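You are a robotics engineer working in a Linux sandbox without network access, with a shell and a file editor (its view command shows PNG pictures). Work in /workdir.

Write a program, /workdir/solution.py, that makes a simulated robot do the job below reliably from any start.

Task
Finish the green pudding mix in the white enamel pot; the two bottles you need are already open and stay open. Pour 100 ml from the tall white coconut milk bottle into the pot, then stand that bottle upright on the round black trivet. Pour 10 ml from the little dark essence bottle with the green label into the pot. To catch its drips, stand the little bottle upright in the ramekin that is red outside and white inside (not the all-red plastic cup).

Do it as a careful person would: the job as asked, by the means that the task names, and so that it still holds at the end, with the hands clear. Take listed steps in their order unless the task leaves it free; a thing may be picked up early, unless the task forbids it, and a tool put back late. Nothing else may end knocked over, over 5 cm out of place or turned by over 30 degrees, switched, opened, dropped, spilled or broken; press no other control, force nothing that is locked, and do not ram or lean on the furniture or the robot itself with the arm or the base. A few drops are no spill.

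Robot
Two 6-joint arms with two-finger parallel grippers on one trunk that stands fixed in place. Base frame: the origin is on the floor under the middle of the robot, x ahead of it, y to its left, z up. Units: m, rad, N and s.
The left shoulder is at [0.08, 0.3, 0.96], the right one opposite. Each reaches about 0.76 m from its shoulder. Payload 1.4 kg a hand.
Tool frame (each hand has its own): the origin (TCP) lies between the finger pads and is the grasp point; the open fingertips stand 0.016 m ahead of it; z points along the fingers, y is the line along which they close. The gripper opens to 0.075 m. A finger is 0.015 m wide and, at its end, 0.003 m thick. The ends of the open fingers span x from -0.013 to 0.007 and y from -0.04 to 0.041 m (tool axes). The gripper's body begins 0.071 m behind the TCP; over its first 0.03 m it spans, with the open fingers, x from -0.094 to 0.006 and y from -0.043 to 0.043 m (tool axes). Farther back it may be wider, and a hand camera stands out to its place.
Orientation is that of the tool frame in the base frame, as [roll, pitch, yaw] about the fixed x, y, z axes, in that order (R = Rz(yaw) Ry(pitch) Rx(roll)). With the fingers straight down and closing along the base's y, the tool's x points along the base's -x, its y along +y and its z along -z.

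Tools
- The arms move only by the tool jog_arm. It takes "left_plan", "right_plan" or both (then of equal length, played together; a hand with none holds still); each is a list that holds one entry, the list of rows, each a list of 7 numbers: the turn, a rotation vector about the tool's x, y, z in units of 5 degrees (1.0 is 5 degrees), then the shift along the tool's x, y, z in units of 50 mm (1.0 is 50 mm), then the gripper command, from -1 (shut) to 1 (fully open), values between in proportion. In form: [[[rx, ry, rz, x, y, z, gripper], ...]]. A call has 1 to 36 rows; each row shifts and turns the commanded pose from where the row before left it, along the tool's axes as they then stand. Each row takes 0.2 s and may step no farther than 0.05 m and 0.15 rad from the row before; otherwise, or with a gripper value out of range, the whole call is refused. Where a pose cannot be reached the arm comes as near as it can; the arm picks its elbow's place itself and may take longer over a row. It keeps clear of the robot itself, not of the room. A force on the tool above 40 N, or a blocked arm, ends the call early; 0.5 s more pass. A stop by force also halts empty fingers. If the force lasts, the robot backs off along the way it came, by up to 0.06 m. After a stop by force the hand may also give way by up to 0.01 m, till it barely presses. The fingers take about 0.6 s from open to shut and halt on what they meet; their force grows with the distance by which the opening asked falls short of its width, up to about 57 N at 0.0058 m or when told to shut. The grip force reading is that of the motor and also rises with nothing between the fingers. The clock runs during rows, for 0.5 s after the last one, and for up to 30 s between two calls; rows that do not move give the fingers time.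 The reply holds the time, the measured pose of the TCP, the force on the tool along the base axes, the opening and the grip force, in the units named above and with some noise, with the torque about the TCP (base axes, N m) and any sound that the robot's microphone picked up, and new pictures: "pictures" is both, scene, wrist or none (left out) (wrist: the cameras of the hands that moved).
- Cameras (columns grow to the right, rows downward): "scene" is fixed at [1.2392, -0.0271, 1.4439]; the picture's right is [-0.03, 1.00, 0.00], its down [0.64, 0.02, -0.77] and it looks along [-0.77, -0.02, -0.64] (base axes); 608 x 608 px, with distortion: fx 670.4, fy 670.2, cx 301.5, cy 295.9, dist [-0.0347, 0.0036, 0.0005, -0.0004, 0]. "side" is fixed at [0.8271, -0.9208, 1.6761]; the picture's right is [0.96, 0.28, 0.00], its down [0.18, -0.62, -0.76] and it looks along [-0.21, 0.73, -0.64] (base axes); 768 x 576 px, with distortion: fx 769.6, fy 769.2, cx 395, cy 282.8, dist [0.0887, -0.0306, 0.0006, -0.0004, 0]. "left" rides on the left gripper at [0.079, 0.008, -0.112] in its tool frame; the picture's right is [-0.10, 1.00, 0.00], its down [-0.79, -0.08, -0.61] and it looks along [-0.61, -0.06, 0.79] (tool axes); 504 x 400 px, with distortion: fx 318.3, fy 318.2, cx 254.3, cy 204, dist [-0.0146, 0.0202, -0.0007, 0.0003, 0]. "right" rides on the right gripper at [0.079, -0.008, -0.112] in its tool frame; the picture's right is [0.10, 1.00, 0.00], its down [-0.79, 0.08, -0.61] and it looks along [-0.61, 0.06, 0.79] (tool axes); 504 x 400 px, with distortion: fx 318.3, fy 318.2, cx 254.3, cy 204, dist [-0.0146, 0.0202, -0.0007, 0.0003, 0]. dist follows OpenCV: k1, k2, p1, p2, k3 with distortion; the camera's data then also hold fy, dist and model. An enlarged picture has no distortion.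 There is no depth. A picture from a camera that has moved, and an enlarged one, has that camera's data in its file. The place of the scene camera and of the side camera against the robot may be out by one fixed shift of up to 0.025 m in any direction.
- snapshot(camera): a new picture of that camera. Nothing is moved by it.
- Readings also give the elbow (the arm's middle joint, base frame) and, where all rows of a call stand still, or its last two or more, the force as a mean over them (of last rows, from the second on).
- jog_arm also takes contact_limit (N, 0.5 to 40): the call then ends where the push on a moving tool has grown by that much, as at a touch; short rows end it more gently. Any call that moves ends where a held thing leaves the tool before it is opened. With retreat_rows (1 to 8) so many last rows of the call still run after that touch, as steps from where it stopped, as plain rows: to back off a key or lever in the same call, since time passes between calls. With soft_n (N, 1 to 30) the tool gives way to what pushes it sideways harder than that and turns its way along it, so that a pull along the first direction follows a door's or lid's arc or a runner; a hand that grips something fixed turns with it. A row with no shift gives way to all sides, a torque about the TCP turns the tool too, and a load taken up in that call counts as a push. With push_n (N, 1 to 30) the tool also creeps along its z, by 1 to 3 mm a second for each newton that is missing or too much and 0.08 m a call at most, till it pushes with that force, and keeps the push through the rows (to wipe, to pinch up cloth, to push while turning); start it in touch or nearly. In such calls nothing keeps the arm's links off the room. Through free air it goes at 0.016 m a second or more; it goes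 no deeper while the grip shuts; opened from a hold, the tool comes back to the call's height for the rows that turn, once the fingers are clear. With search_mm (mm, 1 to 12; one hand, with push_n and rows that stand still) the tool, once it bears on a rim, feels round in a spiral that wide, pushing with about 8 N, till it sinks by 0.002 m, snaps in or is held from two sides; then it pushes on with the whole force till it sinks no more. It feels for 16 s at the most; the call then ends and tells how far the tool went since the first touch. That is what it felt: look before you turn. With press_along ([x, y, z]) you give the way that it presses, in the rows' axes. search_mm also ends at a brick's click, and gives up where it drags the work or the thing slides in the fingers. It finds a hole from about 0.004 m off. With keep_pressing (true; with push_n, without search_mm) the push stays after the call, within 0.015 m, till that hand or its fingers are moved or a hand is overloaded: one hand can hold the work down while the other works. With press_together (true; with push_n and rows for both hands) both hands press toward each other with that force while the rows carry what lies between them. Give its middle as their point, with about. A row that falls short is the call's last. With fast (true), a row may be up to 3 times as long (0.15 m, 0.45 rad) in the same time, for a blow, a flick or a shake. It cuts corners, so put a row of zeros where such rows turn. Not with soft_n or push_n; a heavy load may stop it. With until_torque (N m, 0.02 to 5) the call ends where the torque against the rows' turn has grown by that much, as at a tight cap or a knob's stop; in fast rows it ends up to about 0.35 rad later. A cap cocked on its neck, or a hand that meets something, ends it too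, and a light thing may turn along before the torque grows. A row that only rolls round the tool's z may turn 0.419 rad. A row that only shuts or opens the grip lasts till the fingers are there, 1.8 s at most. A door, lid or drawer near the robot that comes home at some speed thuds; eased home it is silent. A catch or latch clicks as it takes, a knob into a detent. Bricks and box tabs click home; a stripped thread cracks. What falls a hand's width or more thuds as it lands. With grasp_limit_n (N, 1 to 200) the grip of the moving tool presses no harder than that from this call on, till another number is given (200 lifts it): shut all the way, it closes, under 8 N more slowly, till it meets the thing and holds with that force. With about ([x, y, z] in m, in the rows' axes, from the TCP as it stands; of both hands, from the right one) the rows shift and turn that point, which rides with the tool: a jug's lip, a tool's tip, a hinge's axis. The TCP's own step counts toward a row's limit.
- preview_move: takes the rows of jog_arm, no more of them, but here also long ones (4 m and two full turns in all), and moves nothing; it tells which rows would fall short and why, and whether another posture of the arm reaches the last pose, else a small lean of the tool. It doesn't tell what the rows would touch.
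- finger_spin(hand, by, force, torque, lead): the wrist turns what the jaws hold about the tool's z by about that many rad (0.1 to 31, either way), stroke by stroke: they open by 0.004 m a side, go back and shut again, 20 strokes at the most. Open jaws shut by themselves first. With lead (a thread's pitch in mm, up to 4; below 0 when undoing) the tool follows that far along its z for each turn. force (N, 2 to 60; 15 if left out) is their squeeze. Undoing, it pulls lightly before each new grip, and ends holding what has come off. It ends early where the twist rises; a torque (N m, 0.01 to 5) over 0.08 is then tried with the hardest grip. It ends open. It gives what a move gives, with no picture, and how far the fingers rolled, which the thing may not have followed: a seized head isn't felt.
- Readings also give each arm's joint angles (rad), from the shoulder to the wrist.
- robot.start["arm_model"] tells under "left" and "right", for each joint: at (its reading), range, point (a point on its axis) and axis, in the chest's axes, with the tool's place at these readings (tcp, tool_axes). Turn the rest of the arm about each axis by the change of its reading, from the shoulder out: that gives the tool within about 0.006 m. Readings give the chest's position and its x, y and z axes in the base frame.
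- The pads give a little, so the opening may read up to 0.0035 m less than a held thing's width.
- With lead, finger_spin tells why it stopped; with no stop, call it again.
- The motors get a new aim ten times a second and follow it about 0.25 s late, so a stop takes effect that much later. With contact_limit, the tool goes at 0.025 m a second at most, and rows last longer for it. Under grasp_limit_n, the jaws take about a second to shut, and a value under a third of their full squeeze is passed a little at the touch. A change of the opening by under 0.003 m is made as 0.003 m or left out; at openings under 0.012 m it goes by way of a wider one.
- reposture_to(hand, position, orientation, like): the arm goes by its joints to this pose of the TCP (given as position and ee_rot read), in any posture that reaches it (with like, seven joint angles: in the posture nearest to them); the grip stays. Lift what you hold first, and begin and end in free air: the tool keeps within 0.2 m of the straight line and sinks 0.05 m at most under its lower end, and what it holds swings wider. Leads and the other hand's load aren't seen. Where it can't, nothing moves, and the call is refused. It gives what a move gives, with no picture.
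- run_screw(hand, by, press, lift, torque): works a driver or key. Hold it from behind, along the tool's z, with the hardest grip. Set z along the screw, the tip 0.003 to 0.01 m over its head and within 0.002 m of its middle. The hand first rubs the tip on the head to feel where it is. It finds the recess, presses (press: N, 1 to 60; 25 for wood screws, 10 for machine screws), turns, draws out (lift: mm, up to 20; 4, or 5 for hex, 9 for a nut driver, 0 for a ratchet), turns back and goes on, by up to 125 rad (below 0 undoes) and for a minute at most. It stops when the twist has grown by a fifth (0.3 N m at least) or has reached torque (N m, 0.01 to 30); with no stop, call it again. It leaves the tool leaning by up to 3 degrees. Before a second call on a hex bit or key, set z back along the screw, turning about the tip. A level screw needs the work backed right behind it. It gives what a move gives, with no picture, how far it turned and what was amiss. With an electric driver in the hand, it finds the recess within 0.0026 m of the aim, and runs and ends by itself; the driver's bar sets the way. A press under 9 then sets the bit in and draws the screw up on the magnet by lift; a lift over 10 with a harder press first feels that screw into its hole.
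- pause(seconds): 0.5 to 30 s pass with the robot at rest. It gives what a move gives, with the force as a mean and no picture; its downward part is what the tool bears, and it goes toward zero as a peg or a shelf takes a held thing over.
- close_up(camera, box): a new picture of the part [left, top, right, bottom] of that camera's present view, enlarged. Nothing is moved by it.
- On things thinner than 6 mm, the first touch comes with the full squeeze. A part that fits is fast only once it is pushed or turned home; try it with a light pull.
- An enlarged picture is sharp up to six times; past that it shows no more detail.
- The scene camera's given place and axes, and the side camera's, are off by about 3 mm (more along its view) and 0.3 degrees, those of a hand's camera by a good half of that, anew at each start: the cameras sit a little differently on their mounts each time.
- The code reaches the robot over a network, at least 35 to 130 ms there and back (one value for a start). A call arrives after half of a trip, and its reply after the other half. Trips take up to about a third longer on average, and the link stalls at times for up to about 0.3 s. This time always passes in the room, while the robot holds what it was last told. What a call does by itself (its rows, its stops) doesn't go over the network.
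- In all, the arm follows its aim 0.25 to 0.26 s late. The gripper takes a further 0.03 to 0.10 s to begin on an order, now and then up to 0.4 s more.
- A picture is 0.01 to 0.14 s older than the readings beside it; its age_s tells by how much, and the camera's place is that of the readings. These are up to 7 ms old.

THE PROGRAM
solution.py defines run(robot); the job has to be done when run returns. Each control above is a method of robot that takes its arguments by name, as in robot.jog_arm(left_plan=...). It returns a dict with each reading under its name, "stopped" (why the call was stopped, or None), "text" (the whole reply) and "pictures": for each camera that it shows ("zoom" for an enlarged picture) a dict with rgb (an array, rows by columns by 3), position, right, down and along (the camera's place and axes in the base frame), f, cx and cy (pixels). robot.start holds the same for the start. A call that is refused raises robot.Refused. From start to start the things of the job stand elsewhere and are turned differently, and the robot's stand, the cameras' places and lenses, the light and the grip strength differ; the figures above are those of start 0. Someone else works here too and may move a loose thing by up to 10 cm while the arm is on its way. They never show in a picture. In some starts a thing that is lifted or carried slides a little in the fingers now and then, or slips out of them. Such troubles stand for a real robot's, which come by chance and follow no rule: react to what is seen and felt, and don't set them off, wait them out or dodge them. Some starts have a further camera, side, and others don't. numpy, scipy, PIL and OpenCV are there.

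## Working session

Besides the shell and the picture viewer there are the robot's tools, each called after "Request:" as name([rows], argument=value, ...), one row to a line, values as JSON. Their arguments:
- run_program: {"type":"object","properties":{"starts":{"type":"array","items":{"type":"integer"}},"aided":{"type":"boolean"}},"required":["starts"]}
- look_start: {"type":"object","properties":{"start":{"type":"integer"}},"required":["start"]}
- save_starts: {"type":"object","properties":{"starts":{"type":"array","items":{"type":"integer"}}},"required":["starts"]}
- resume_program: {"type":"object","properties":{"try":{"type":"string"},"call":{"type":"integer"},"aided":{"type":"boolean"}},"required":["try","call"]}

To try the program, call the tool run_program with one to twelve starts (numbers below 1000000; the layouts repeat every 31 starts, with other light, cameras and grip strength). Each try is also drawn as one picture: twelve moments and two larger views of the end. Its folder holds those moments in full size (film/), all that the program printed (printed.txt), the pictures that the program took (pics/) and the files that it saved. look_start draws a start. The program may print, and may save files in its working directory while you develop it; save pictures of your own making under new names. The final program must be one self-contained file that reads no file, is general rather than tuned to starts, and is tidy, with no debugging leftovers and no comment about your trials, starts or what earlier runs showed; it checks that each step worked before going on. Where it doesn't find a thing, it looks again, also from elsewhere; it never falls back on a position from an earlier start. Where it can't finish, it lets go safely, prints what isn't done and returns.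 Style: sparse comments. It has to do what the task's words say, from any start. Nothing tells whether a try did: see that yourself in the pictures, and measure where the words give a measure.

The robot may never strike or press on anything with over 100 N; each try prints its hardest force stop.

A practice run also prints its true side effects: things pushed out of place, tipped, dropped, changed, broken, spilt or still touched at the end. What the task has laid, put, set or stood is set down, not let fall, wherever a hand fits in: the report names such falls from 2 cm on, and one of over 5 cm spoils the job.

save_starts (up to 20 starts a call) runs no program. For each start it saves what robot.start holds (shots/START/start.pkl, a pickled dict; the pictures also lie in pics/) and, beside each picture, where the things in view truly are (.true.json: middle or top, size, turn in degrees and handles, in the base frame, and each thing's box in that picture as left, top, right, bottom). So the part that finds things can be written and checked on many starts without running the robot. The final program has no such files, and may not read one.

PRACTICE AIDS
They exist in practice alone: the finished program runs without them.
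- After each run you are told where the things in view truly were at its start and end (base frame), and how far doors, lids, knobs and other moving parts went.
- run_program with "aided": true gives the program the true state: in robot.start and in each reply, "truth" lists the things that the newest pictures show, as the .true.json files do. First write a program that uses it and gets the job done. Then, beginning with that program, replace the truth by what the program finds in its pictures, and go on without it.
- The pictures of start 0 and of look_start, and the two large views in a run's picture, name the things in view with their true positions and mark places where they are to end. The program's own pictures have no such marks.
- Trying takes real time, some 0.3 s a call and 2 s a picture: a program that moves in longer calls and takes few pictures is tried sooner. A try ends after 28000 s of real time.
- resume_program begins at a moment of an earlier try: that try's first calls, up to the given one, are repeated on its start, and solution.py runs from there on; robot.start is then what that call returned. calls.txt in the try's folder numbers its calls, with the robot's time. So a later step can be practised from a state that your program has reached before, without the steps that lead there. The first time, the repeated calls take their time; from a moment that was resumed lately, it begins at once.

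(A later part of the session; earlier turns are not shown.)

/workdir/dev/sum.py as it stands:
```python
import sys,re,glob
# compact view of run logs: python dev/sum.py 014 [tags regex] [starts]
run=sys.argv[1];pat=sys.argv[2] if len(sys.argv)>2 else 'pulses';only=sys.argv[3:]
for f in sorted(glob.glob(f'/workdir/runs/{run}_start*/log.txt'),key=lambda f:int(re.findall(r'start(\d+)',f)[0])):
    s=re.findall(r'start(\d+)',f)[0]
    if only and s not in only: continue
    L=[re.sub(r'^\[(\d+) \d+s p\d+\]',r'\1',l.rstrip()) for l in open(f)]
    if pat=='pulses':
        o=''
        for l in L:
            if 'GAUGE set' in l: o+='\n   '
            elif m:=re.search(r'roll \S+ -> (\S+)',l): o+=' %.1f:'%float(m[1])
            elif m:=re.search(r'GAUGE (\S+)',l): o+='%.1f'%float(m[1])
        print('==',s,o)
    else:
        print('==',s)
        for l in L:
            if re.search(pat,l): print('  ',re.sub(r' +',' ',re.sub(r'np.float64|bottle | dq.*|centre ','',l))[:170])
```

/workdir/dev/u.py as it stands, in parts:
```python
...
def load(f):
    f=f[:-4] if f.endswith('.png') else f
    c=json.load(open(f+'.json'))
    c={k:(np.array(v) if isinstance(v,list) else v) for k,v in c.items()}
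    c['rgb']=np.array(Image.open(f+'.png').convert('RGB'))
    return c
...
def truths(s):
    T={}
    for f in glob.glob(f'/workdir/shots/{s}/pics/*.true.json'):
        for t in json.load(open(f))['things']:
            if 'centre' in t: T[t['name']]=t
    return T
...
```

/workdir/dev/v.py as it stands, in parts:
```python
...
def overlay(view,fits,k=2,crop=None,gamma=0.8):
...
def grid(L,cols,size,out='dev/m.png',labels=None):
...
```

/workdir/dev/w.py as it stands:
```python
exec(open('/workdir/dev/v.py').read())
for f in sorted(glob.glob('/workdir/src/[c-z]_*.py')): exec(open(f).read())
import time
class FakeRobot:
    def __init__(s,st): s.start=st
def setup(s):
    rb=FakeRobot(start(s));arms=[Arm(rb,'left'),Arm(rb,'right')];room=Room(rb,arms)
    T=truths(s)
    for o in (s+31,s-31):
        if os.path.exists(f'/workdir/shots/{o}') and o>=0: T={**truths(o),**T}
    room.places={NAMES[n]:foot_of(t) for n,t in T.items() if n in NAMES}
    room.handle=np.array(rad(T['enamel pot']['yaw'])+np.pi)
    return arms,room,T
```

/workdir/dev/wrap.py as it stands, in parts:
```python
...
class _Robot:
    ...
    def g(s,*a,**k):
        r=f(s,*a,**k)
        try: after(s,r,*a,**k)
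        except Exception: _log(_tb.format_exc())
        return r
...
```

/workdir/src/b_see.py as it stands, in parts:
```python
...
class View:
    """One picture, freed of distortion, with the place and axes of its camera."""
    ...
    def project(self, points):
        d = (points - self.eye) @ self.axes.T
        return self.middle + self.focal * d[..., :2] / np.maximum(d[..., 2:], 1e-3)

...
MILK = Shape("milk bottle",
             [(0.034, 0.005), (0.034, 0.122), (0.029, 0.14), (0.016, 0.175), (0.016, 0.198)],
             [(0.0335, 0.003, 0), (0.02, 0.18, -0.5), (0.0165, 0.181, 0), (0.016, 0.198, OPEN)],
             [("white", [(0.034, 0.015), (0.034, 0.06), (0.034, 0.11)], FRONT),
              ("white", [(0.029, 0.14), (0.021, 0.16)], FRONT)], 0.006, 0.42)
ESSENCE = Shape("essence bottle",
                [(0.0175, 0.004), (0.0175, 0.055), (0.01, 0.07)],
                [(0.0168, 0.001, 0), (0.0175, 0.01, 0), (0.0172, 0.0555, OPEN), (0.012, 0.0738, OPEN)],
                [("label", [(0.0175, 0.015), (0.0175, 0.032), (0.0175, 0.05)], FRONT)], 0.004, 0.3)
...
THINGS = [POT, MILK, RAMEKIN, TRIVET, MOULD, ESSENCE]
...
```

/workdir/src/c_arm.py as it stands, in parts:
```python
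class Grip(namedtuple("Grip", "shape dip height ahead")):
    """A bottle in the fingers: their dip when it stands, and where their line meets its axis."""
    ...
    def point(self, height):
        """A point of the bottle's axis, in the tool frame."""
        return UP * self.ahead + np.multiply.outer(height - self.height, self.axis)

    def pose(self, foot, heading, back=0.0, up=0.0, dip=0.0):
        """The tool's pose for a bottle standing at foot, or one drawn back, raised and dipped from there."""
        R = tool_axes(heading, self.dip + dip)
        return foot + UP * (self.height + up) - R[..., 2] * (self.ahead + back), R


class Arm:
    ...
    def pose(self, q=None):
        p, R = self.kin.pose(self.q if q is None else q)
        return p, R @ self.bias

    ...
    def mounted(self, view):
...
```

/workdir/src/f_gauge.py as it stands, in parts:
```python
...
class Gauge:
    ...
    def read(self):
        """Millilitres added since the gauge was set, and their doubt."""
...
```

Request:
run_program(starts=[0,1,10,12,23,14,13,15], aided=true)

```text
start 0: the program ran to its end; ended at 298 s after 293 calls; force stops 0; side effects: none; picture: runs/018_start0/film.png
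truly, at the start (base frame, m): coconut milk bottle middle [0.706, -0.119, 0.859], turned -64.0 degrees; enamel pot middle [0.722, 0.099, 0.806], turned -45.0 degrees; trivet top [0.63, -0.282, 0.778], turned 121.0 degrees; pandan essence bottle middle [0.375, 0.162, 0.805], turned 10.0 degrees; ramekin middle [0.477, -0.008, 0.783], turned -29.0 degrees; fluted pudding mould middle [0.423, 0.338, 0.795], turned -45.0 degrees; gas knob middle [0.224, 0.421, 0.807], turned to 0.0 degrees (shut 0.0, open 170.0); cartridge cover middle [0.347, 0.533, 0.842], turned to -0.0 degrees (shut 0.0, open 120.0); cartridge lock middle [0.366, 0.525, 0.798], slid to 0.0 (shut 0.0, open 0.01); trivet middle [0.63, -0.282, 0.769], turned 121.0 degrees; banana slice middle [0.567, 0.448, 0.768], turned -167.0 degrees; lid middle [0.622, 0.297, 0.767], turned -45.0 degrees; banana slice middle [0.547, 0.477, 0.768], turned -150.0 degrees; banana slice middle [0.601, 0.439, 0.768], turned -178.0 degrees; banana slice middle [0.58, 0.482, 0.768], turned -141.0 degrees; banana slice middle [0.55, 0.512, 0.768], turned 125.0 degrees
truly, at the end (base frame, m): coconut milk bottle middle [0.643, -0.277, 0.877], turned -73.0 degrees; enamel pot middle [0.722, 0.099, 0.806], turned -45.0 degrees; trivet top [0.63, -0.282, 0.778], turned 121.0 degrees; pandan essence bottle middle [0.472, 0.0, 0.813], turned -9.0 degrees; ramekin middle [0.477, -0.008, 0.783], turned -29.0 degrees; cartridge cover middle [0.347, 0.533, 0.842], turned to -0.0 degrees (shut 0.0, open 120.0); gas knob middle [0.224, 0.421, 0.807], turned to 0.0 degrees (shut 0.0, open 170.0); cartridge lock middle [0.366, 0.525, 0.798], slid to 0.0 (shut 0.0, open 0.01); table gas stove middle [0.233, 0.608, 0.816], turned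 -45.0 degrees; fluted pudding mould middle [0.423, 0.338, 0.795], turned -45.0 degrees; banana slice middle [0.547, 0.477, 0.768], turned -150.0 degrees; banana slice middle [0.55, 0.512, 0.768], turned 125.0 degrees; banana slice middle [0.567, 0.448, 0.768], turned -167.0 degrees; banana slice middle [0.575, 0.536, 0.768], turned 68.0 degrees; banana slice middle [0.58, 0.482, 0.768], turned -141.0 degrees; plate for the banana slices middle [0.596, 0.49, 0.77], turned -45.0 degrees
truly, parts that move: gas knob turns from 0 (shut) to 170 (open) degrees: 0 at the start, 0 to 0 on the way, 0 at the end; cartridge cover turns from 0 (shut) to 120 (open) degrees: -0 at the start, -0 to -0 on the way, -0 at the end; cartridge lock slides from 0 (shut) to 10 (open) mm: 0 at the start, 0 to 0 on the way, 0 at the end; agar box flap turns from 0 (shut) to 150 (open) degrees: -0 at the start, -0 to -0 on the way, -0 at the end
poured [100.0, 10.1] stood 2 t 297.1 pics 206

start 1: the program ran to its end; ended at 292 s after 277 calls; force stops 0; side effects: none; picture: runs/018_start1/film.png
truly, at the start (base frame, m): coconut milk bottle middle [0.721, -0.028, 0.859], turned -45.0 degrees; enamel pot middle [0.655, 0.188, 0.806], turned -59.0 degrees; trivet top [0.655, -0.216, 0.778], turned -127.0 degrees; pandan essence bottle middle [0.337, 0.264, 0.805], turned 165.0 degrees; ramekin middle [0.373, 0.137, 0.783], turned -1.0 degrees; fluted pudding mould middle [0.387, 0.444, 0.795], turned -45.0 degrees; lid middle [0.587, 0.403, 0.767], turned -45.0 degrees; trivet middle [0.655, -0.216, 0.769], turned -127.0 degrees; banana slice middle [0.531, 0.554, 0.768], turned -167.0 degrees; gas knob middle [0.189, 0.527, 0.807], turned to 0.0 degrees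 (shut 0.0, open 170.0); banana slice middle [0.565, 0.545, 0.768], turned -178.0 degrees; banana slice middle [0.511, 0.583, 0.768], turned -150.0 degrees; banana slice middle [0.544, 0.588, 0.768], turned -141.0 degrees; banana slice middle [0.597, 0.56, 0.768], turned 141.0 degrees; cartridge lock middle [0.331, 0.631, 0.798], slid to 0.0 (shut 0.0, open 0.01); cartridge cover middle [0.312, 0.64, 0.842], turned to -0.0 degrees (shut 0.0, open 120.0)
truly, at the end (base frame, m): coconut milk bottle middle [0.663, -0.214, 0.877], turned -67.0 degrees; enamel pot middle [0.655, 0.188, 0.806], turned -59.0 degrees; pandan essence bottle middle [0.376, 0.153, 0.813], turned 159.0 degrees; ramekin middle [0.373, 0.137, 0.783], turned -1.0 degrees; cartridge cover middle [0.312, 0.64, 0.842], turned to -0.0 degrees (shut 0.0, open 120.0); gas knob middle [0.189, 0.527, 0.807], turned to 0.0 degrees (shut 0.0, open 170.0); fluted pudding mould middle [0.387, 0.444, 0.795], turned -45.0 degrees; gas cartridge middle [0.295, 0.634, 0.807], turned -45.0 degrees; cartridge lock middle [0.331, 0.631, 0.798], slid to 0.0 (shut 0.0, open 0.01); table gas stove middle [0.198, 0.714, 0.816], turned -45.0 degrees; banana slice middle [0.511, 0.583, 0.768], turned -150.0 degrees; banana slice middle [0.531, 0.554, 0.768], turned -167.0 degrees; banana slice middle [0.515, 0.618, 0.768], turned 125.0 degrees; banana slice middle [0.544, 0.588, 0.768], turned -141.0 degrees; banana slice middle [0.565, 0.545, 0.768], turned -178.0 degrees; banana slice middle [0.539, 0.642, 0.768], turned 68.0 degrees
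truly, parts that move: gas knob turns from 0 (shut) to 170 (open) degrees: 0 at the start, 0 to 0 on the way, 0 at the end; cartridge lock slides from 0 (shut) to 10 (open) mm: 0 at the start, 0 to 0 on the way, 0 at the end; cartridge cover turns from 0 (shut) to 120 (open) degrees: -0 at the start, -0 to -0 on the way, -0 at the end; agar box flap turns from 0 (shut) to 150 (open) degrees: -0 at the start, -0 to -0 on the way, -0 at the end
poured [101.3, 10.2] stood 2 t 291.4 pics 195

start 10: the program ran to its end; ended at 286 s after 282 calls; force stops 0; side effects: none; picture: runs/018_start10/film.png
truly, at the start (base frame, m): coconut milk bottle middle [0.757, -0.064, 0.859], turned -45.0 degrees; enamel pot middle [0.722, 0.17, 0.806], turned -45.0 degrees; trivet top [0.698, -0.285, 0.778], turned 157.0 degrees; pandan essence bottle middle [0.455, 0.103, 0.805], turned -160.0 degrees; ramekin middle [0.552, 0.035, 0.783], turned -177.0 degrees; fluted pudding mould middle [0.423, 0.409, 0.795], turned -45.0 degrees; lid middle [0.622, 0.368, 0.767], turned -45.0 degrees; gas knob middle [0.224, 0.492, 0.807], turned to 0.0 degrees (shut 0.0, open 170.0); banana slice middle [0.567, 0.519, 0.768], turned -167.0 degrees; cartridge lock middle [0.366, 0.596, 0.798], slid to 0.0 (shut 0.0, open 0.01); cartridge cover middle [0.347, 0.604, 0.842], turned to -0.0 degrees (shut 0.0, open 120.0); banana slice middle [0.547, 0.548, 0.768], turned -150.0 degrees; banana slice middle [0.601, 0.51, 0.768], turned -178.0 degrees; gas cartridge middle [0.33, 0.599, 0.807], turned -45.0 degrees; trivet middle [0.698, -0.285, 0.769], turned 157.0 degrees; banana slice middle [0.58, 0.553, 0.768], turned -141.0 degrees
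truly, at the end (base frame, m): coconut milk bottle middle [0.704, -0.286, 0.877], turned -70.0 degrees; enamel pot middle [0.722, 0.17, 0.806], turned -45.0 degrees; trivet top [0.698, -0.285, 0.778], turned 157.0 degrees; pandan essence bottle middle [0.554, 0.037, 0.813], turned -163.0 degrees; ramekin middle [0.552, 0.035, 0.783], turned -177.0 degrees; gas knob middle [0.224, 0.492, 0.807], turned to 0.0 degrees (shut 0.0, open 170.0); cartridge cover middle [0.347, 0.604, 0.842], turned to -0.0 degrees (shut 0.0, open 120.0); gas cartridge middle [0.33, 0.599, 0.807], turned -45.0 degrees; cartridge lock middle [0.366, 0.596, 0.798], slid to 0.0 (shut 0.0, open 0.01); fluted pudding mould middle [0.423, 0.409, 0.795], turned -45.0 degrees; table gas stove middle [0.233, 0.679, 0.816], turned -45.0 degrees; banana slice middle [0.547, 0.548, 0.768], turned -150.0 degrees; banana slice middle [0.55, 0.582, 0.768], turned 125.0 degrees; banana slice middle [0.567, 0.519, 0.768], turned -167.0 degrees; banana slice middle [0.58, 0.553, 0.768], turned -141.0 degrees; banana slice middle [0.575, 0.607, 0.768], turned 68.0 degrees
truly, parts that move: gas knob turns from 0 (shut) to 170 (open) degrees: 0 at the start, 0 to 0 on the way, 0 at the end; cartridge lock slides from 0 (shut) to 10 (open) mm: 0 at the start, 0 to 0 on the way, 0 at the end; cartridge cover turns from 0 (shut) to 120 (open) degrees: -0 at the start, -0 to -0 on the way, -0 at the end; agar box flap turns from 0 (shut) to 150 (open) degrees: -0 at the start, -0 to 110 on the way, 110 at the end
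poured [101.5, 9.5] stood 2 t 284.7 pics 204

start 12: the program ran to its end; ended at 295 s after 297 calls; force stops 0; side effects: none; picture: runs/018_start12/film.png
truly, at the start (base frame, m): coconut milk bottle middle [0.721, -0.099, 0.859], turned -45.0 degrees; enamel pot middle [0.636, 0.129, 0.806], turned -53.0 degrees; trivet top [0.528, -0.124, 0.778], turned 122.0 degrees; pandan essence bottle middle [0.375, 0.173, 0.805], turned 83.0 degrees; ramekin middle [0.322, 0.052, 0.783], turned 132.0 degrees; fluted pudding mould middle [0.387, 0.373, 0.795], turned -45.0 degrees; lid middle [0.587, 0.332, 0.767], turned -45.0 degrees; trivet middle [0.528, -0.124, 0.769], turned 122.0 degrees; banana slice middle [0.531, 0.484, 0.768], turned -167.0 degrees; banana slice middle [0.511, 0.512, 0.768], turned -150.0 degrees; banana slice middle [0.565, 0.475, 0.768], turned -178.0 degrees; gas knob middle [0.189, 0.456, 0.807], turned to 0.0 degrees (shut 0.0, open 170.0); cartridge lock middle [0.331, 0.56, 0.798], slid to 0.0 (shut 0.0, open 0.01); cartridge cover middle [0.312, 0.569, 0.842], turned to -0.0 degrees (shut 0.0, open 120.0); banana slice middle [0.544, 0.518, 0.768], turned -141.0 degrees; banana slice middle [0.515, 0.547, 0.768], turned 125.0 degrees
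truly, at the end (base frame, m): coconut milk bottle middle [0.533, -0.117, 0.877], turned -41.0 degrees; enamel pot middle [0.636, 0.129, 0.806], turned -53.0 degrees; pandan essence bottle middle [0.319, 0.056, 0.813], turned 117.0 degrees; ramekin middle [0.322, 0.052, 0.783], turned 133.0 degrees; cartridge cover middle [0.312, 0.569, 0.842], turned to -0.0 degrees (shut 0.0, open 120.0); gas knob middle [0.189, 0.456, 0.807], turned to 0.0 degrees (shut 0.0, open 170.0); cartridge lock middle [0.331, 0.56, 0.798], slid to 0.0 (shut 0.0, open 0.01); fluted pudding mould middle [0.387, 0.373, 0.795], turned -45.0 degrees; table gas stove middle [0.198, 0.643, 0.816], turned -45.0 degrees; banana slice middle [0.511, 0.512, 0.768], turned -150.0 degrees; banana slice middle [0.515, 0.547, 0.768], turned 125.0 degrees; banana slice middle [0.531, 0.484, 0.768], turned -167.0 degrees; banana slice middle [0.544, 0.518, 0.768], turned -141.0 degrees; banana slice middle [0.539, 0.572, 0.768], turned 68.0 degrees; plate for the banana slices middle [0.561, 0.525, 0.77], turned -45.0 degrees; banana slice middle [0.565, 0.475, 0.768], turned -178.0 degrees
truly, parts that move: gas knob turns from 0 (shut) to 170 (open) degrees: 0 at the start, 0 to 0 on the way, 0 at the end; cartridge lock slides from 0 (shut) to 10 (open) mm: 0 at the start, 0 to 0 on the way, 0 at the end; cartridge cover turns from 0 (shut) to 120 (open) degrees: -0 at the start, -0 to -0 on the way, -0 at the end; agar box flap turns from 0 (shut) to 150 (open) degrees: -0 at the start, -0 to -0 on the way, -0 at the end
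poured [100.0, 9.6] stood 2 t 294.3 pics 212

start 23: the program ran to its end; ended at 321 s after 326 calls; force stops 0; side effects: none; picture: runs/018_start23/film.png
truly, at the start (base frame, m): coconut milk bottle middle [0.721, -0.099, 0.859], turned -45.0 degrees; enamel pot middle [0.66, 0.091, 0.806], turned 38.0 degrees; trivet top [0.679, -0.286, 0.778], turned 115.0 degrees; pandan essence bottle middle [0.397, 0.138, 0.805], turned 67.0 degrees; ramekin middle [0.342, -0.023, 0.783], turned -111.0 degrees; fluted pudding mould middle [0.387, 0.373, 0.795], turned -45.0 degrees; lid middle [0.587, 0.332, 0.767], turned -45.0 degrees; banana slice middle [0.531, 0.484, 0.768], turned -167.0 degrees; banana slice middle [0.511, 0.512, 0.768], turned -150.0 degrees; banana slice middle [0.565, 0.475, 0.768], turned -178.0 degrees; gas knob middle [0.189, 0.456, 0.807], turned to 0.0 degrees (shut 0.0, open 170.0); cartridge lock middle [0.331, 0.56, 0.798], slid to 0.0 (shut 0.0, open 0.01); cartridge cover middle [0.312, 0.569, 0.842], turned to -0.0 degrees (shut 0.0, open 120.0); banana slice middle [0.544, 0.518, 0.768], turned -141.0 degrees; banana slice middle [0.515, 0.547, 0.768], turned 125.0 degrees; banana slice middle [0.597, 0.489, 0.768], turned 141.0 degrees
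truly, at the end (base frame, m): coconut milk bottle middle [0.683, -0.284, 0.877], turned -61.0 degrees; enamel pot middle [0.66, 0.091, 0.806], turned 38.0 degrees; trivet top [0.679, -0.286, 0.778], turned 115.0 degrees; pandan essence bottle middle [0.346, -0.023, 0.813], turned 48.0 degrees; ramekin middle [0.342, -0.023, 0.783], turned -111.0 degrees; cartridge cover middle [0.312, 0.569, 0.842], turned to -0.0 degrees (shut 0.0, open 120.0); gas knob middle [0.189, 0.456, 0.807], turned to 0.0 degrees (shut 0.0, open 170.0); cartridge lock middle [0.331, 0.56, 0.798], slid to 0.0 (shut 0.0, open 0.01); fluted pudding mould middle [0.387, 0.373, 0.795], turned -45.0 degrees; table gas stove middle [0.198, 0.643, 0.816], turned -45.0 degrees; banana slice middle [0.511, 0.512, 0.768], turned -150.0 degrees; banana slice middle [0.515, 0.547, 0.768], turned 125.0 degrees; banana slice middle [0.531, 0.484, 0.768], turned -167.0 degrees; banana slice middle [0.544, 0.518, 0.768], turned -141.0 degrees; banana slice middle [0.539, 0.572, 0.768], turned 68.0 degrees; banana slice middle [0.565, 0.475, 0.768], turned -178.0 degrees
truly, parts that move: gas knob turns from 0 (shut) to 170 (open) degrees: 0 at the start, 0 to 0 on the way, 0 at the end; cartridge lock slides from 0 (shut) to 10 (open) mm: 0 at the start, 0 to 0 on the way, 0 at the end; cartridge cover turns from 0 (shut) to 120 (open) degrees: -0 at the start, -0 to -0 on the way, -0 at the end; agar box flap turns from 0 (shut) to 150 (open) degrees: -0 at the start, -0 to -0 on the way, -0 at the end
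poured [102.5, 10.7] stood 2 t 320.3 pics 234

start 14: the program ran to its end; ended at 309 s after 274 calls; force stops 0; side effects: none; picture: runs/018_start14/film.png
truly, at the start (base frame, m): coconut milk bottle middle [0.721, -0.099, 0.859], turned -45.0 degrees; enamel pot middle [0.687, 0.134, 0.806], turned -45.0 degrees; trivet top [0.624, -0.243, 0.778], turned -152.0 degrees; pandan essence bottle middle [0.368, 0.15, 0.805], turned -6.0 degrees; ramekin middle [0.455, -0.056, 0.783], turned 25.0 degrees; fluted pudding mould middle [0.387, 0.373, 0.795], turned -45.0 degrees; lid middle [0.587, 0.332, 0.767], turned -45.0 degrees; banana slice middle [0.531, 0.484, 0.768], turned -167.0 degrees; trivet middle [0.624, -0.243, 0.769], turned -152.0 degrees; banana slice middle [0.511, 0.512, 0.768], turned -150.0 degrees; banana slice middle [0.565, 0.475, 0.768], turned -178.0 degrees; gas knob middle [0.189, 0.456, 0.807], turned to 0.0 degrees (shut 0.0, open 170.0); cartridge lock middle [0.331, 0.56, 0.798], slid to 0.0 (shut 0.0, open 0.01); cartridge cover middle [0.312, 0.569, 0.842], turned to -0.0 degrees (shut 0.0, open 120.0); banana slice middle [0.544, 0.518, 0.768], turned -141.0 degrees; banana slice middle [0.515, 0.547, 0.768], turned 125.0 degrees
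truly, at the end (base frame, m): coconut milk bottle middle [0.626, -0.237, 0.877], turned -47.0 degrees; enamel pot middle [0.687, 0.134, 0.806], turned -45.0 degrees; pandan essence bottle middle [0.451, -0.044, 0.813], turned -30.0 degrees; ramekin middle [0.455, -0.056, 0.783], turned 25.0 degrees; cartridge cover middle [0.312, 0.569, 0.842], turned to -0.0 degrees (shut 0.0, open 120.0); gas knob middle [0.189, 0.456, 0.807], turned to 0.0 degrees (shut 0.0, open 170.0); cartridge lock middle [0.331, 0.56, 0.798], slid to 0.0 (shut 0.0, open 0.01); fluted pudding mould middle [0.387, 0.373, 0.795], turned -45.0 degrees; table gas stove middle [0.198, 0.643, 0.816], turned -45.0 degrees; banana slice middle [0.511, 0.512, 0.768], turned -150.0 degrees; banana slice middle [0.515, 0.547, 0.768], turned 125.0 degrees; banana slice middle [0.531, 0.484, 0.768], turned -167.0 degrees; banana slice middle [0.544, 0.518, 0.768], turned -141.0 degrees; banana slice middle [0.539, 0.572, 0.768], turned 68.0 degrees; banana slice middle [0.565, 0.475, 0.768], turned -178.0 degrees; plate for the banana slices middle [0.561, 0.525, 0.77], turned -45.0 degrees
truly, parts that move: gas knob turns from 0 (shut) to 170 (open) degrees: 0 at the start, 0 to 0 on the way, 0 at the end; cartridge lock slides from 0 (shut) to 10 (open) mm: 0 at the start, 0 to 0 on the way, 0 at the end; cartridge cover turns from 0 (shut) to 120 (open) degrees: -0 at the start, -0 to -0 on the way, -0 at the end; agar box flap turns from 0 (shut) to 150 (open) degrees: -0 at the start, -0 to -0 on the way, -0 at the end
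poured [97.9, 9.7] stood 2 t 308.3 pics 190

start 13: the program ran to its end; ended at 266 s after 266 calls; force stops 0; side effects: none; picture: runs/018_start13/film.png
truly, at the start (base frame, m): coconut milk bottle middle [0.792, -0.099, 0.859], turned -45.0 degrees; enamel pot middle [0.758, 0.134, 0.806], turned -45.0 degrees; trivet top [0.67, -0.245, 0.778], turned 166.0 degrees; pandan essence bottle middle [0.391, 0.088, 0.805], turned -79.0 degrees; ramekin middle [0.408, -0.03, 0.783], turned 117.0 degrees; fluted pudding mould middle [0.458, 0.373, 0.795], turned -45.0 degrees; gas knob middle [0.26, 0.456, 0.807], turned to 0.0 degrees (shut 0.0, open 170.0); cartridge cover middle [0.382, 0.569, 0.842], turned to -0.0 degrees (shut 0.0, open 120.0); cartridge lock middle [0.402, 0.56, 0.798], slid to 0.0 (shut 0.0, open 0.01); lid middle [0.658, 0.332, 0.767], turned -45.0 degrees; trivet middle [0.67, -0.245, 0.769], turned 166.0 degrees; banana slice middle [0.602, 0.484, 0.768], turned -167.0 degrees; banana slice middle [0.582, 0.512, 0.768], turned -150.0 degrees; banana slice middle [0.636, 0.475, 0.768], turned -178.0 degrees; banana slice middle [0.615, 0.518, 0.768], turned -141.0 degrees; banana slice middle [0.585, 0.547, 0.768], turned 125.0 degrees
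truly, at the end (base frame, m): coconut milk bottle middle [0.672, -0.24, 0.877], turned -42.0 degrees; enamel pot middle [0.758, 0.134, 0.806], turned -45.0 degrees; pandan essence bottle middle [0.408, -0.035, 0.813], turned -90.0 degrees; ramekin middle [0.408, -0.03, 0.783], turned 116.0 degrees; cartridge cover middle [0.382, 0.569, 0.842], turned to -0.0 degrees (shut 0.0, open 120.0); gas knob middle [0.26, 0.456, 0.807], turned to 0.0 degrees (shut 0.0, open 170.0); cartridge lock middle [0.402, 0.56, 0.798], slid to 0.0 (shut 0.0, open 0.01); table gas stove middle [0.269, 0.643, 0.816], turned -45.0 degrees; fluted pudding mould middle [0.458, 0.373, 0.795], turned -45.0 degrees; banana slice middle [0.582, 0.512, 0.768], turned -150.0 degrees; banana slice middle [0.585, 0.547, 0.768], turned 125.0 degrees; banana slice middle [0.602, 0.484, 0.768], turned -167.0 degrees; banana slice middle [0.615, 0.518, 0.768], turned -141.0 degrees
truly, parts that move: gas knob turns from 0 (shut) to 170 (open) degrees: 0 at the start, 0 to 0 on the way, 0 at the end; cartridge cover turns from 0 (shut) to 120 (open) degrees: -0 at the start, -0 to -0 on the way, -0 at the end; cartridge lock slides from 0 (shut) to 10 (open) mm: 0 at the start, 0 to 0 on the way, 0 at the end
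poured [98.9, 9.8] stood 2 t 265.6 pics 193

start 15: the program ran to its end; ended at 277 s after 279 calls; force stops 0; side effects: none; picture: runs/018_start15/film.png
truly, at the start (base frame, m): coconut milk bottle middle [0.757, -0.064, 0.859], turned -45.0 degrees; enamel pot middle [0.722, 0.17, 0.806], turned -45.0 degrees; trivet top [0.603, -0.129, 0.778], turned -55.0 degrees; pandan essence bottle middle [0.482, 0.153, 0.805], turned 52.0 degrees; ramekin middle [0.33, 0.053, 0.783], turned 150.0 degrees; fluted pudding mould middle [0.423, 0.409, 0.795], turned -45.0 degrees; lid middle [0.622, 0.368, 0.767], turned -45.0 degrees; gas knob middle [0.224, 0.492, 0.807], turned to 0.0 degrees (shut 0.0, open 170.0); trivet middle [0.603, -0.129, 0.769], turned -55.0 degrees; banana slice middle [0.567, 0.519, 0.768], turned -167.0 degrees; cartridge lock middle [0.366, 0.596, 0.798], slid to 0.0 (shut 0.0, open 0.01); cartridge cover middle [0.347, 0.604, 0.842], turned to -0.0 degrees (shut 0.0, open 120.0); banana slice middle [0.547, 0.548, 0.768], turned -150.0 degrees; banana slice middle [0.601, 0.51, 0.768], turned -178.0 degrees; banana slice middle [0.58, 0.553, 0.768], turned -141.0 degrees; banana slice middle [0.55, 0.582, 0.768], turned 125.0 degrees
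truly, at the end (base frame, m): coconut milk bottle middle [0.596, -0.126, 0.877], turned -45.0 degrees; enamel pot middle [0.722, 0.17, 0.806], turned -45.0 degrees; trivet top [0.603, -0.129, 0.778], turned -55.0 degrees; pandan essence bottle middle [0.331, 0.055, 0.813], turned 16.0 degrees; ramekin middle [0.33, 0.053, 0.783], turned 150.0 degrees; cartridge cover middle [0.347, 0.604, 0.842], turned to -0.0 degrees (shut 0.0, open 120.0); gas knob middle [0.224, 0.492, 0.807], turned to 0.0 degrees (shut 0.0, open 170.0); cartridge lock middle [0.366, 0.596, 0.798], slid to 0.0 (shut 0.0, open 0.01); fluted pudding mould middle [0.423, 0.409, 0.795], turned -45.0 degrees; table gas stove middle [0.233, 0.679, 0.816], turned -45.0 degrees; banana slice middle [0.547, 0.548, 0.768], turned -150.0 degrees; banana slice middle [0.55, 0.582, 0.768], turned 125.0 degrees; banana slice middle [0.567, 0.519, 0.768], turned -167.0 degrees; banana slice middle [0.58, 0.553, 0.768], turned -141.0 degrees; banana slice middle [0.575, 0.607, 0.768], turned 68.0 degrees; banana slice middle [0.601, 0.51, 0.768], turned -178.0 degrees
truly, parts that move: gas knob turns from 0 (shut) to 170 (open) degrees: 0 at the start, 0 to 0 on the way, 0 at the end; cartridge lock slides from 0 (shut) to 10 (open) mm: 0 at the start, 0 to 0 on the way, 0 at the end; cartridge cover turns from 0 (shut) to 120 (open) degrees: -0 at the start, -0 to -0 on the way, -0 at the end; agar box flap turns from 0 (shut) to 150 (open) degrees: -0 at the start, -0 to -0 on the way, -0 at the end
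poured [99.2, 10.3] stood 2 t 275.9 pics 195
```

View /workdir/runs/018_start10/film.png

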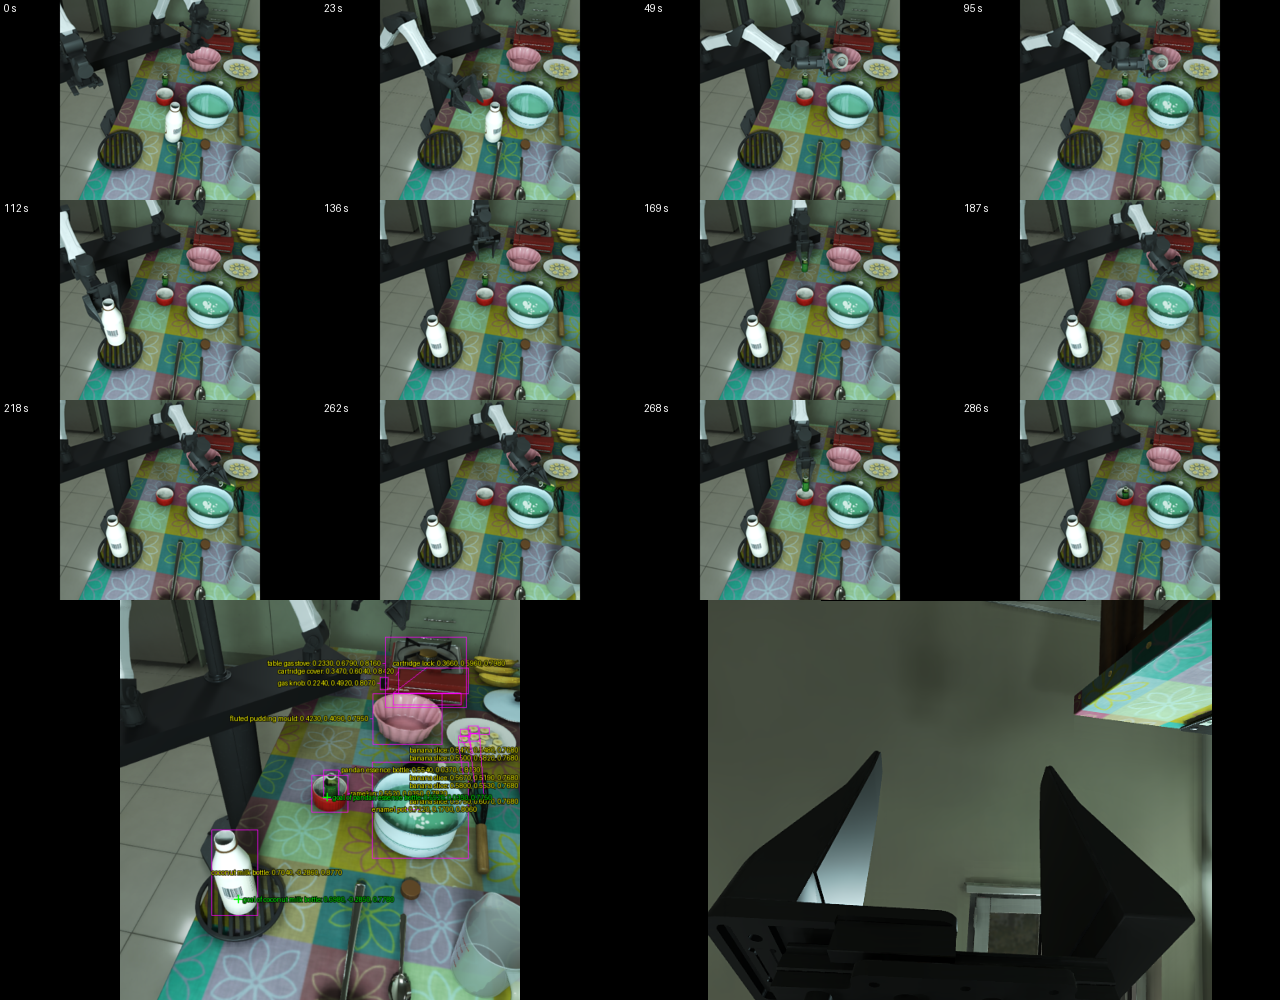

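```bash
cd /workdir; python dev/sum.py 018 pulses; python dev/sum.py 018 'held hover|!!|Traceback'; for s in 0 1 10 12 13 14 15 23; do grep -o 'lag [0-9.]*' runs/018_start$s/log.txt | sort -k2 -n | tail -3 | tr '\n' ' '; echo; done
```

```text
== 0 
    81.5:-0.0 85.0:5.5 87.7:42.6 90.0:82.8 90.2:100.0
    79.6:0.0 82.4:0.0 85.0:0.1 88.0:3.9 90.3:7.0 91.2:8.1 91.8:9.1 91.8:10.1
== 1 
    81.9:0.1 85.2:27.9 87.4:66.0 88.5:78.6 89.3:97.1 89.2:101.3
    80.0:-0.1 82.5:-0.1 85.5:0.1 88.3:3.9 90.7:5.9 92.2:8.1 92.8:9.1 93.7:10.2
== 10 
    81.6:0.1 85.0:3.4 87.9:44.3 90.2:87.2 90.0:101.5
    80.2:0.0 82.8:0.0 85.5:0.1 88.7:4.0 90.8:4.3 93.6:7.7 93.9:8.2 95.1:9.5
== 12 
    81.8:1.0 85.1:34.0 87.4:78.5 88.0:100.0
    79.9:-0.1 82.5:-0.1 85.3:-0.1 88.2:2.1 90.9:6.4 91.9:6.5 93.8:9.5 93.3:9.5 93.8:9.6
== 13 
    81.8:-0.1 85.1:1.4 88.1:40.3 90.4:84.5 90.5:98.9
    79.8:0.0 82.6:0.0 85.5:3.4 87.6:7.6 88.2:8.1 89.0:9.1 89.5:9.8
== 14 
    81.5:0.1 85.0:1.3 88.0:37.0 90.2:80.9 90.5:97.9
    79.8:0.1 82.2:0.1 85.3:0.1 88.2:3.2 90.4:3.9 92.6:6.8 94.3:9.4 93.7:9.3 94.0:9.7
== 15 
    82.4:30.2 84.6:72.6 85.1:95.7 84.3:96.9 84.9:99.2
    80.1:-0.0 82.7:-0.0 85.5:2.9 87.9:6.1 89.3:8.7 89.6:9.4 89.9:10.3
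== 23 
    81.8:0.1 85.4:15.1 87.8:51.8 89.4:87.0 89.7:102.5
    79.9:-0.0 82.8:0.0 86.0:0.0 88.9:4.8 90.7:6.4 92.3:8.3 92.9:9.2 93.1:9.2 94.1:10.7
== 0
   122 held hover milk err(tool) [ 6.2 -0.3 5.6] tilt 7 0.9 w 0.065
   278 held hover essence err(tool) [18.8 -8.4 8.3] tilt 6 0.6 w 0.0327
== 1
   123 held hover milk err(tool) [ 7.9 2.2 13.3] tilt 3 0.4 w 0.0651
   261 held hover essence err(tool) [ 1.9 -3.4 6.6] tilt 3 0.2 w 0.0328
== 10
   109 held hover milk err(tool) [-18.1 3.4 -10.9] tilt 1 0.4 w 0.0657
   266 held hover essence err(tool) [ 3.8 5.6 -0.1] tilt 2 0.6 w 0.0333
== 12
   105 held hover milk err(tool) [ 8. -5.1 7.3] tilt 0 0.4 w 0.0673
   280 held hover essence err(tool) [ 8.2 -6.6 -9. ] tilt 2 0.6 w 0.0338
== 13
   109 held hover milk err(tool) [-0.5 0.7 -0.6] tilt 1 1.0 w 0.0659
   250 held hover essence err(tool) [-20.8 -7.1 -9.2] tilt 0 0.1 w 0.0331
== 14
   106 held hover milk err(tool) [15.5 1.1 13. ] tilt 1 0.2 w 0.067
   257 held hover essence err(tool) [ 5. -7.4 1.1] tilt 1 0.9 w 0.0338
== 15
   113 held hover milk err(tool) [11. -2.4 4. ] tilt 1 0.6 w 0.067
   263 held hover essence err(tool) [ -9.2 -6.4 -14.2] tilt 1 0.2 w 0.0331
== 23
   116 held hover milk err(tool) [-16.6 2.8 -16.9] tilt 0 0.6 w 0.0672
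   311 held hover essence err(tool) [ 7.1 9.2 -1.4] tilt 3 0.5 w 0.0332
lag 37.1 lag 38.6 lag 39.0 
lag 28.5 lag 28.7 lag 41.2 
lag 34.7 lag 34.7 lag 43.9 
lag 27.5 lag 28.2 lag 42.4 
lag 32.0 lag 32.9 lag 42.2 
lag 41.2 lag 42.0 lag 43.8 
lag 39.0 lag 39.3 lag 50.7 
lag 30.7 lag 30.7 lag 37.8 
```

```bash
cd /workdir && ls runs/018_start10/pics | sed 's/[0-9]*_//' | sort | uniq -c; cat runs/018_start10/printed.txt; python - <<'EOF'
import json,glob
for f in glob.glob('/workdir/shots/10/pics/*.true.json'):
    for t in json.load(open(f)):
        if 'agar' in t['name']: print(f,t)
EOF
```

```text
     19 left.json
     19 left.png
     15 right.json
     15 right.png
     54 scene.json
     54 scene.png
     21 side.json
     21 side.png
     95 zoom.json
     95 zoom.png
poured [101.5, 9.5] stood 2 t 284.7 pics 204Traceback (most recent call last):
  File "<stdin>", line 4, in <module>
TypeError: string indices must be integers, not 'str'
```

```bash
cd /workdir && cat > dev/t3.py <<'EOF'
exec(open('/workdir/dev/w.py').read())
print(truths(10).get('box of agar powder'),truths(10).get('agar box flap'))
fs=sorted(glob.glob('runs/018_start10/pics/*_side.png'));print([os.path.basename(f)[:3] for f in fs])
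v=View(load(fs[0]));uv=v.project(np.array([0.818,0.515,0.8]));print(uv)
u,w=uv.astype(int)
L=[np.array(Image.open(f).convert('RGB'))[max(0,w-50):w+50,u-50:u+50] for f in fs]
grid(L,7,180,labels=[os.path.basename(f)[:3] for f in fs])
EOF
python dev/t3.py
```

```text
None None
['000', '005', '009', '011', '013', '019', '049', '053', '116', '125', '137', '139', '141', '143', '148', '180', '183', '277', '286', '297', '299']
[391.3382 153.6919]
```

View /workdir/dev/m.png

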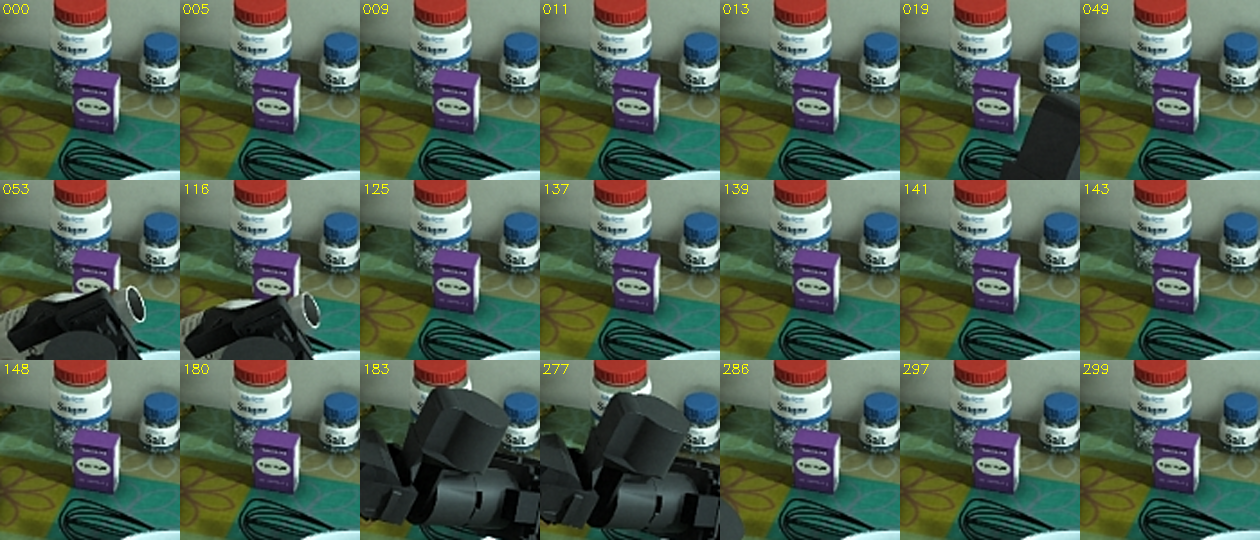

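```bash
cd /workdir && cat > dev/h.py <<'EOF'
exec(open('/workdir/dev/w.py').read())
import pickle
np.set_printoptions(precision=1,suppress=True,linewidth=200)
SH={s.name:s for s in THINGS}
def hand(s,run='018'):
    H=pickle.load(open(f'/workdir/runs/{run}_start{s}/hand.pkl','rb'));arms=setup(s%31)[0]
    for h in H:
        arm=arms[h['side']=='right'];arm.q,arm.bias,arm.width=h['q'],h['bias'],h['width'];arm.grip=Grip(SH[h['shape']],*h['grip'])
        yield h,arm
def tool_view(h,arm,mask=True):
    v=View(h['pic'])
    if mask: v=arm.mounted(v);p,R=arm.pose()
    else: p,R=arm.kin.pose(arm.q)
    v.eye,v.axes=(v.eye-p)@R,v.axes@R
    return v
EOF
cat > dev/t3.py <<'EOF'
exec(open('/workdir/dev/h.py').read())
L=[];lab=[]
for s in (0,12,13):
    n=0
    for h,arm in hand(s):
        if arm.grip.shape is ESSENCE and h['tag'] in ('grasp','multi','rest','hover') and n<6:
            n+=1
            v=tool_view(h,arm);g=arm.grip
            im=overlay(v,[(g.shape,g.point(0.),g.axis)],k=2)[100:660,250:810]
            L.append(im);lab.append('%d %s %.0f'%(s,h['tag'],np.degrees(g.dip)))
grid(L,6,300,labels=lab)
EOF
python dev/t3.py
```

```text
(no output)
```

View /workdir/dev/m.png

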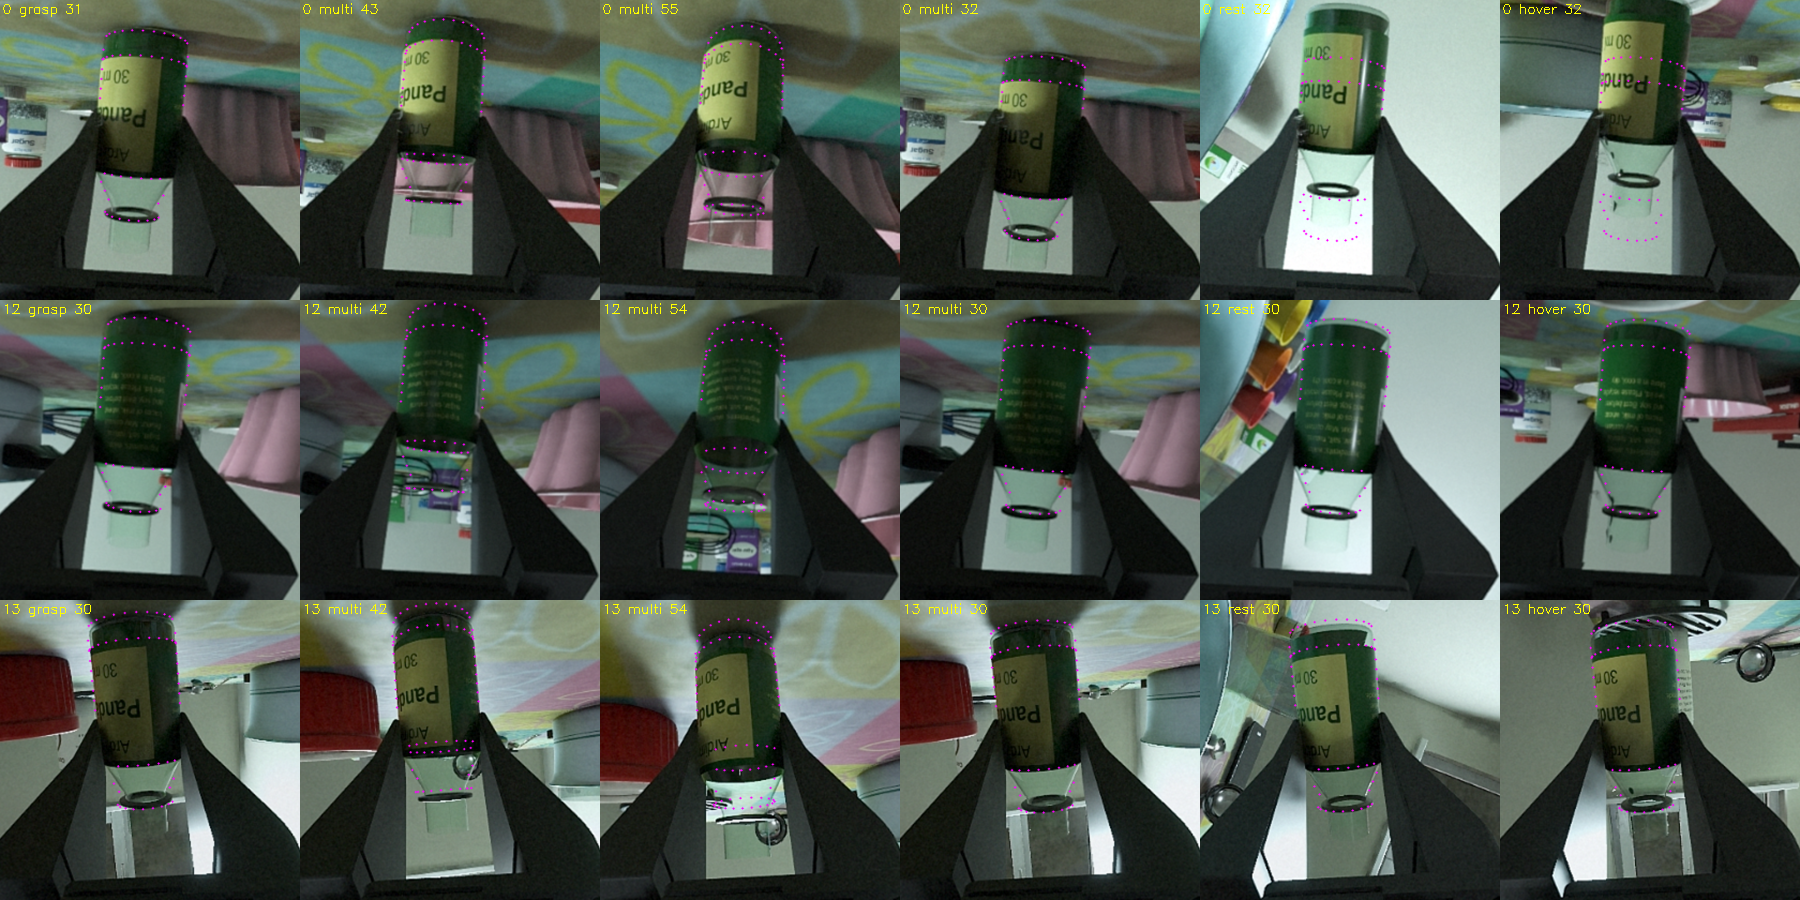

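```bash
cd /workdir && cat > dev/t3.py <<'EOF'
exec(open('/workdir/dev/h.py').read())
L=[];lab=[]
for s in (0,12,23):
    n=0
    for h,arm in hand(s):
        if arm.grip.shape is MILK and h['tag'] in ('grasp','multi','rest','hover') and n<6:
            n+=1
            v=tool_view(h,arm);g=arm.grip
            im=overlay(v,[(g.shape,g.point(0.),g.axis)],k=2)[0:800,130:930]
            L.append(im);lab.append('%d %s %.0f'%(s,h['tag'],np.degrees(g.dip)))
grid(L,6,300,labels=lab)
EOF
python dev/t3.py
```

```text
(no output)
```

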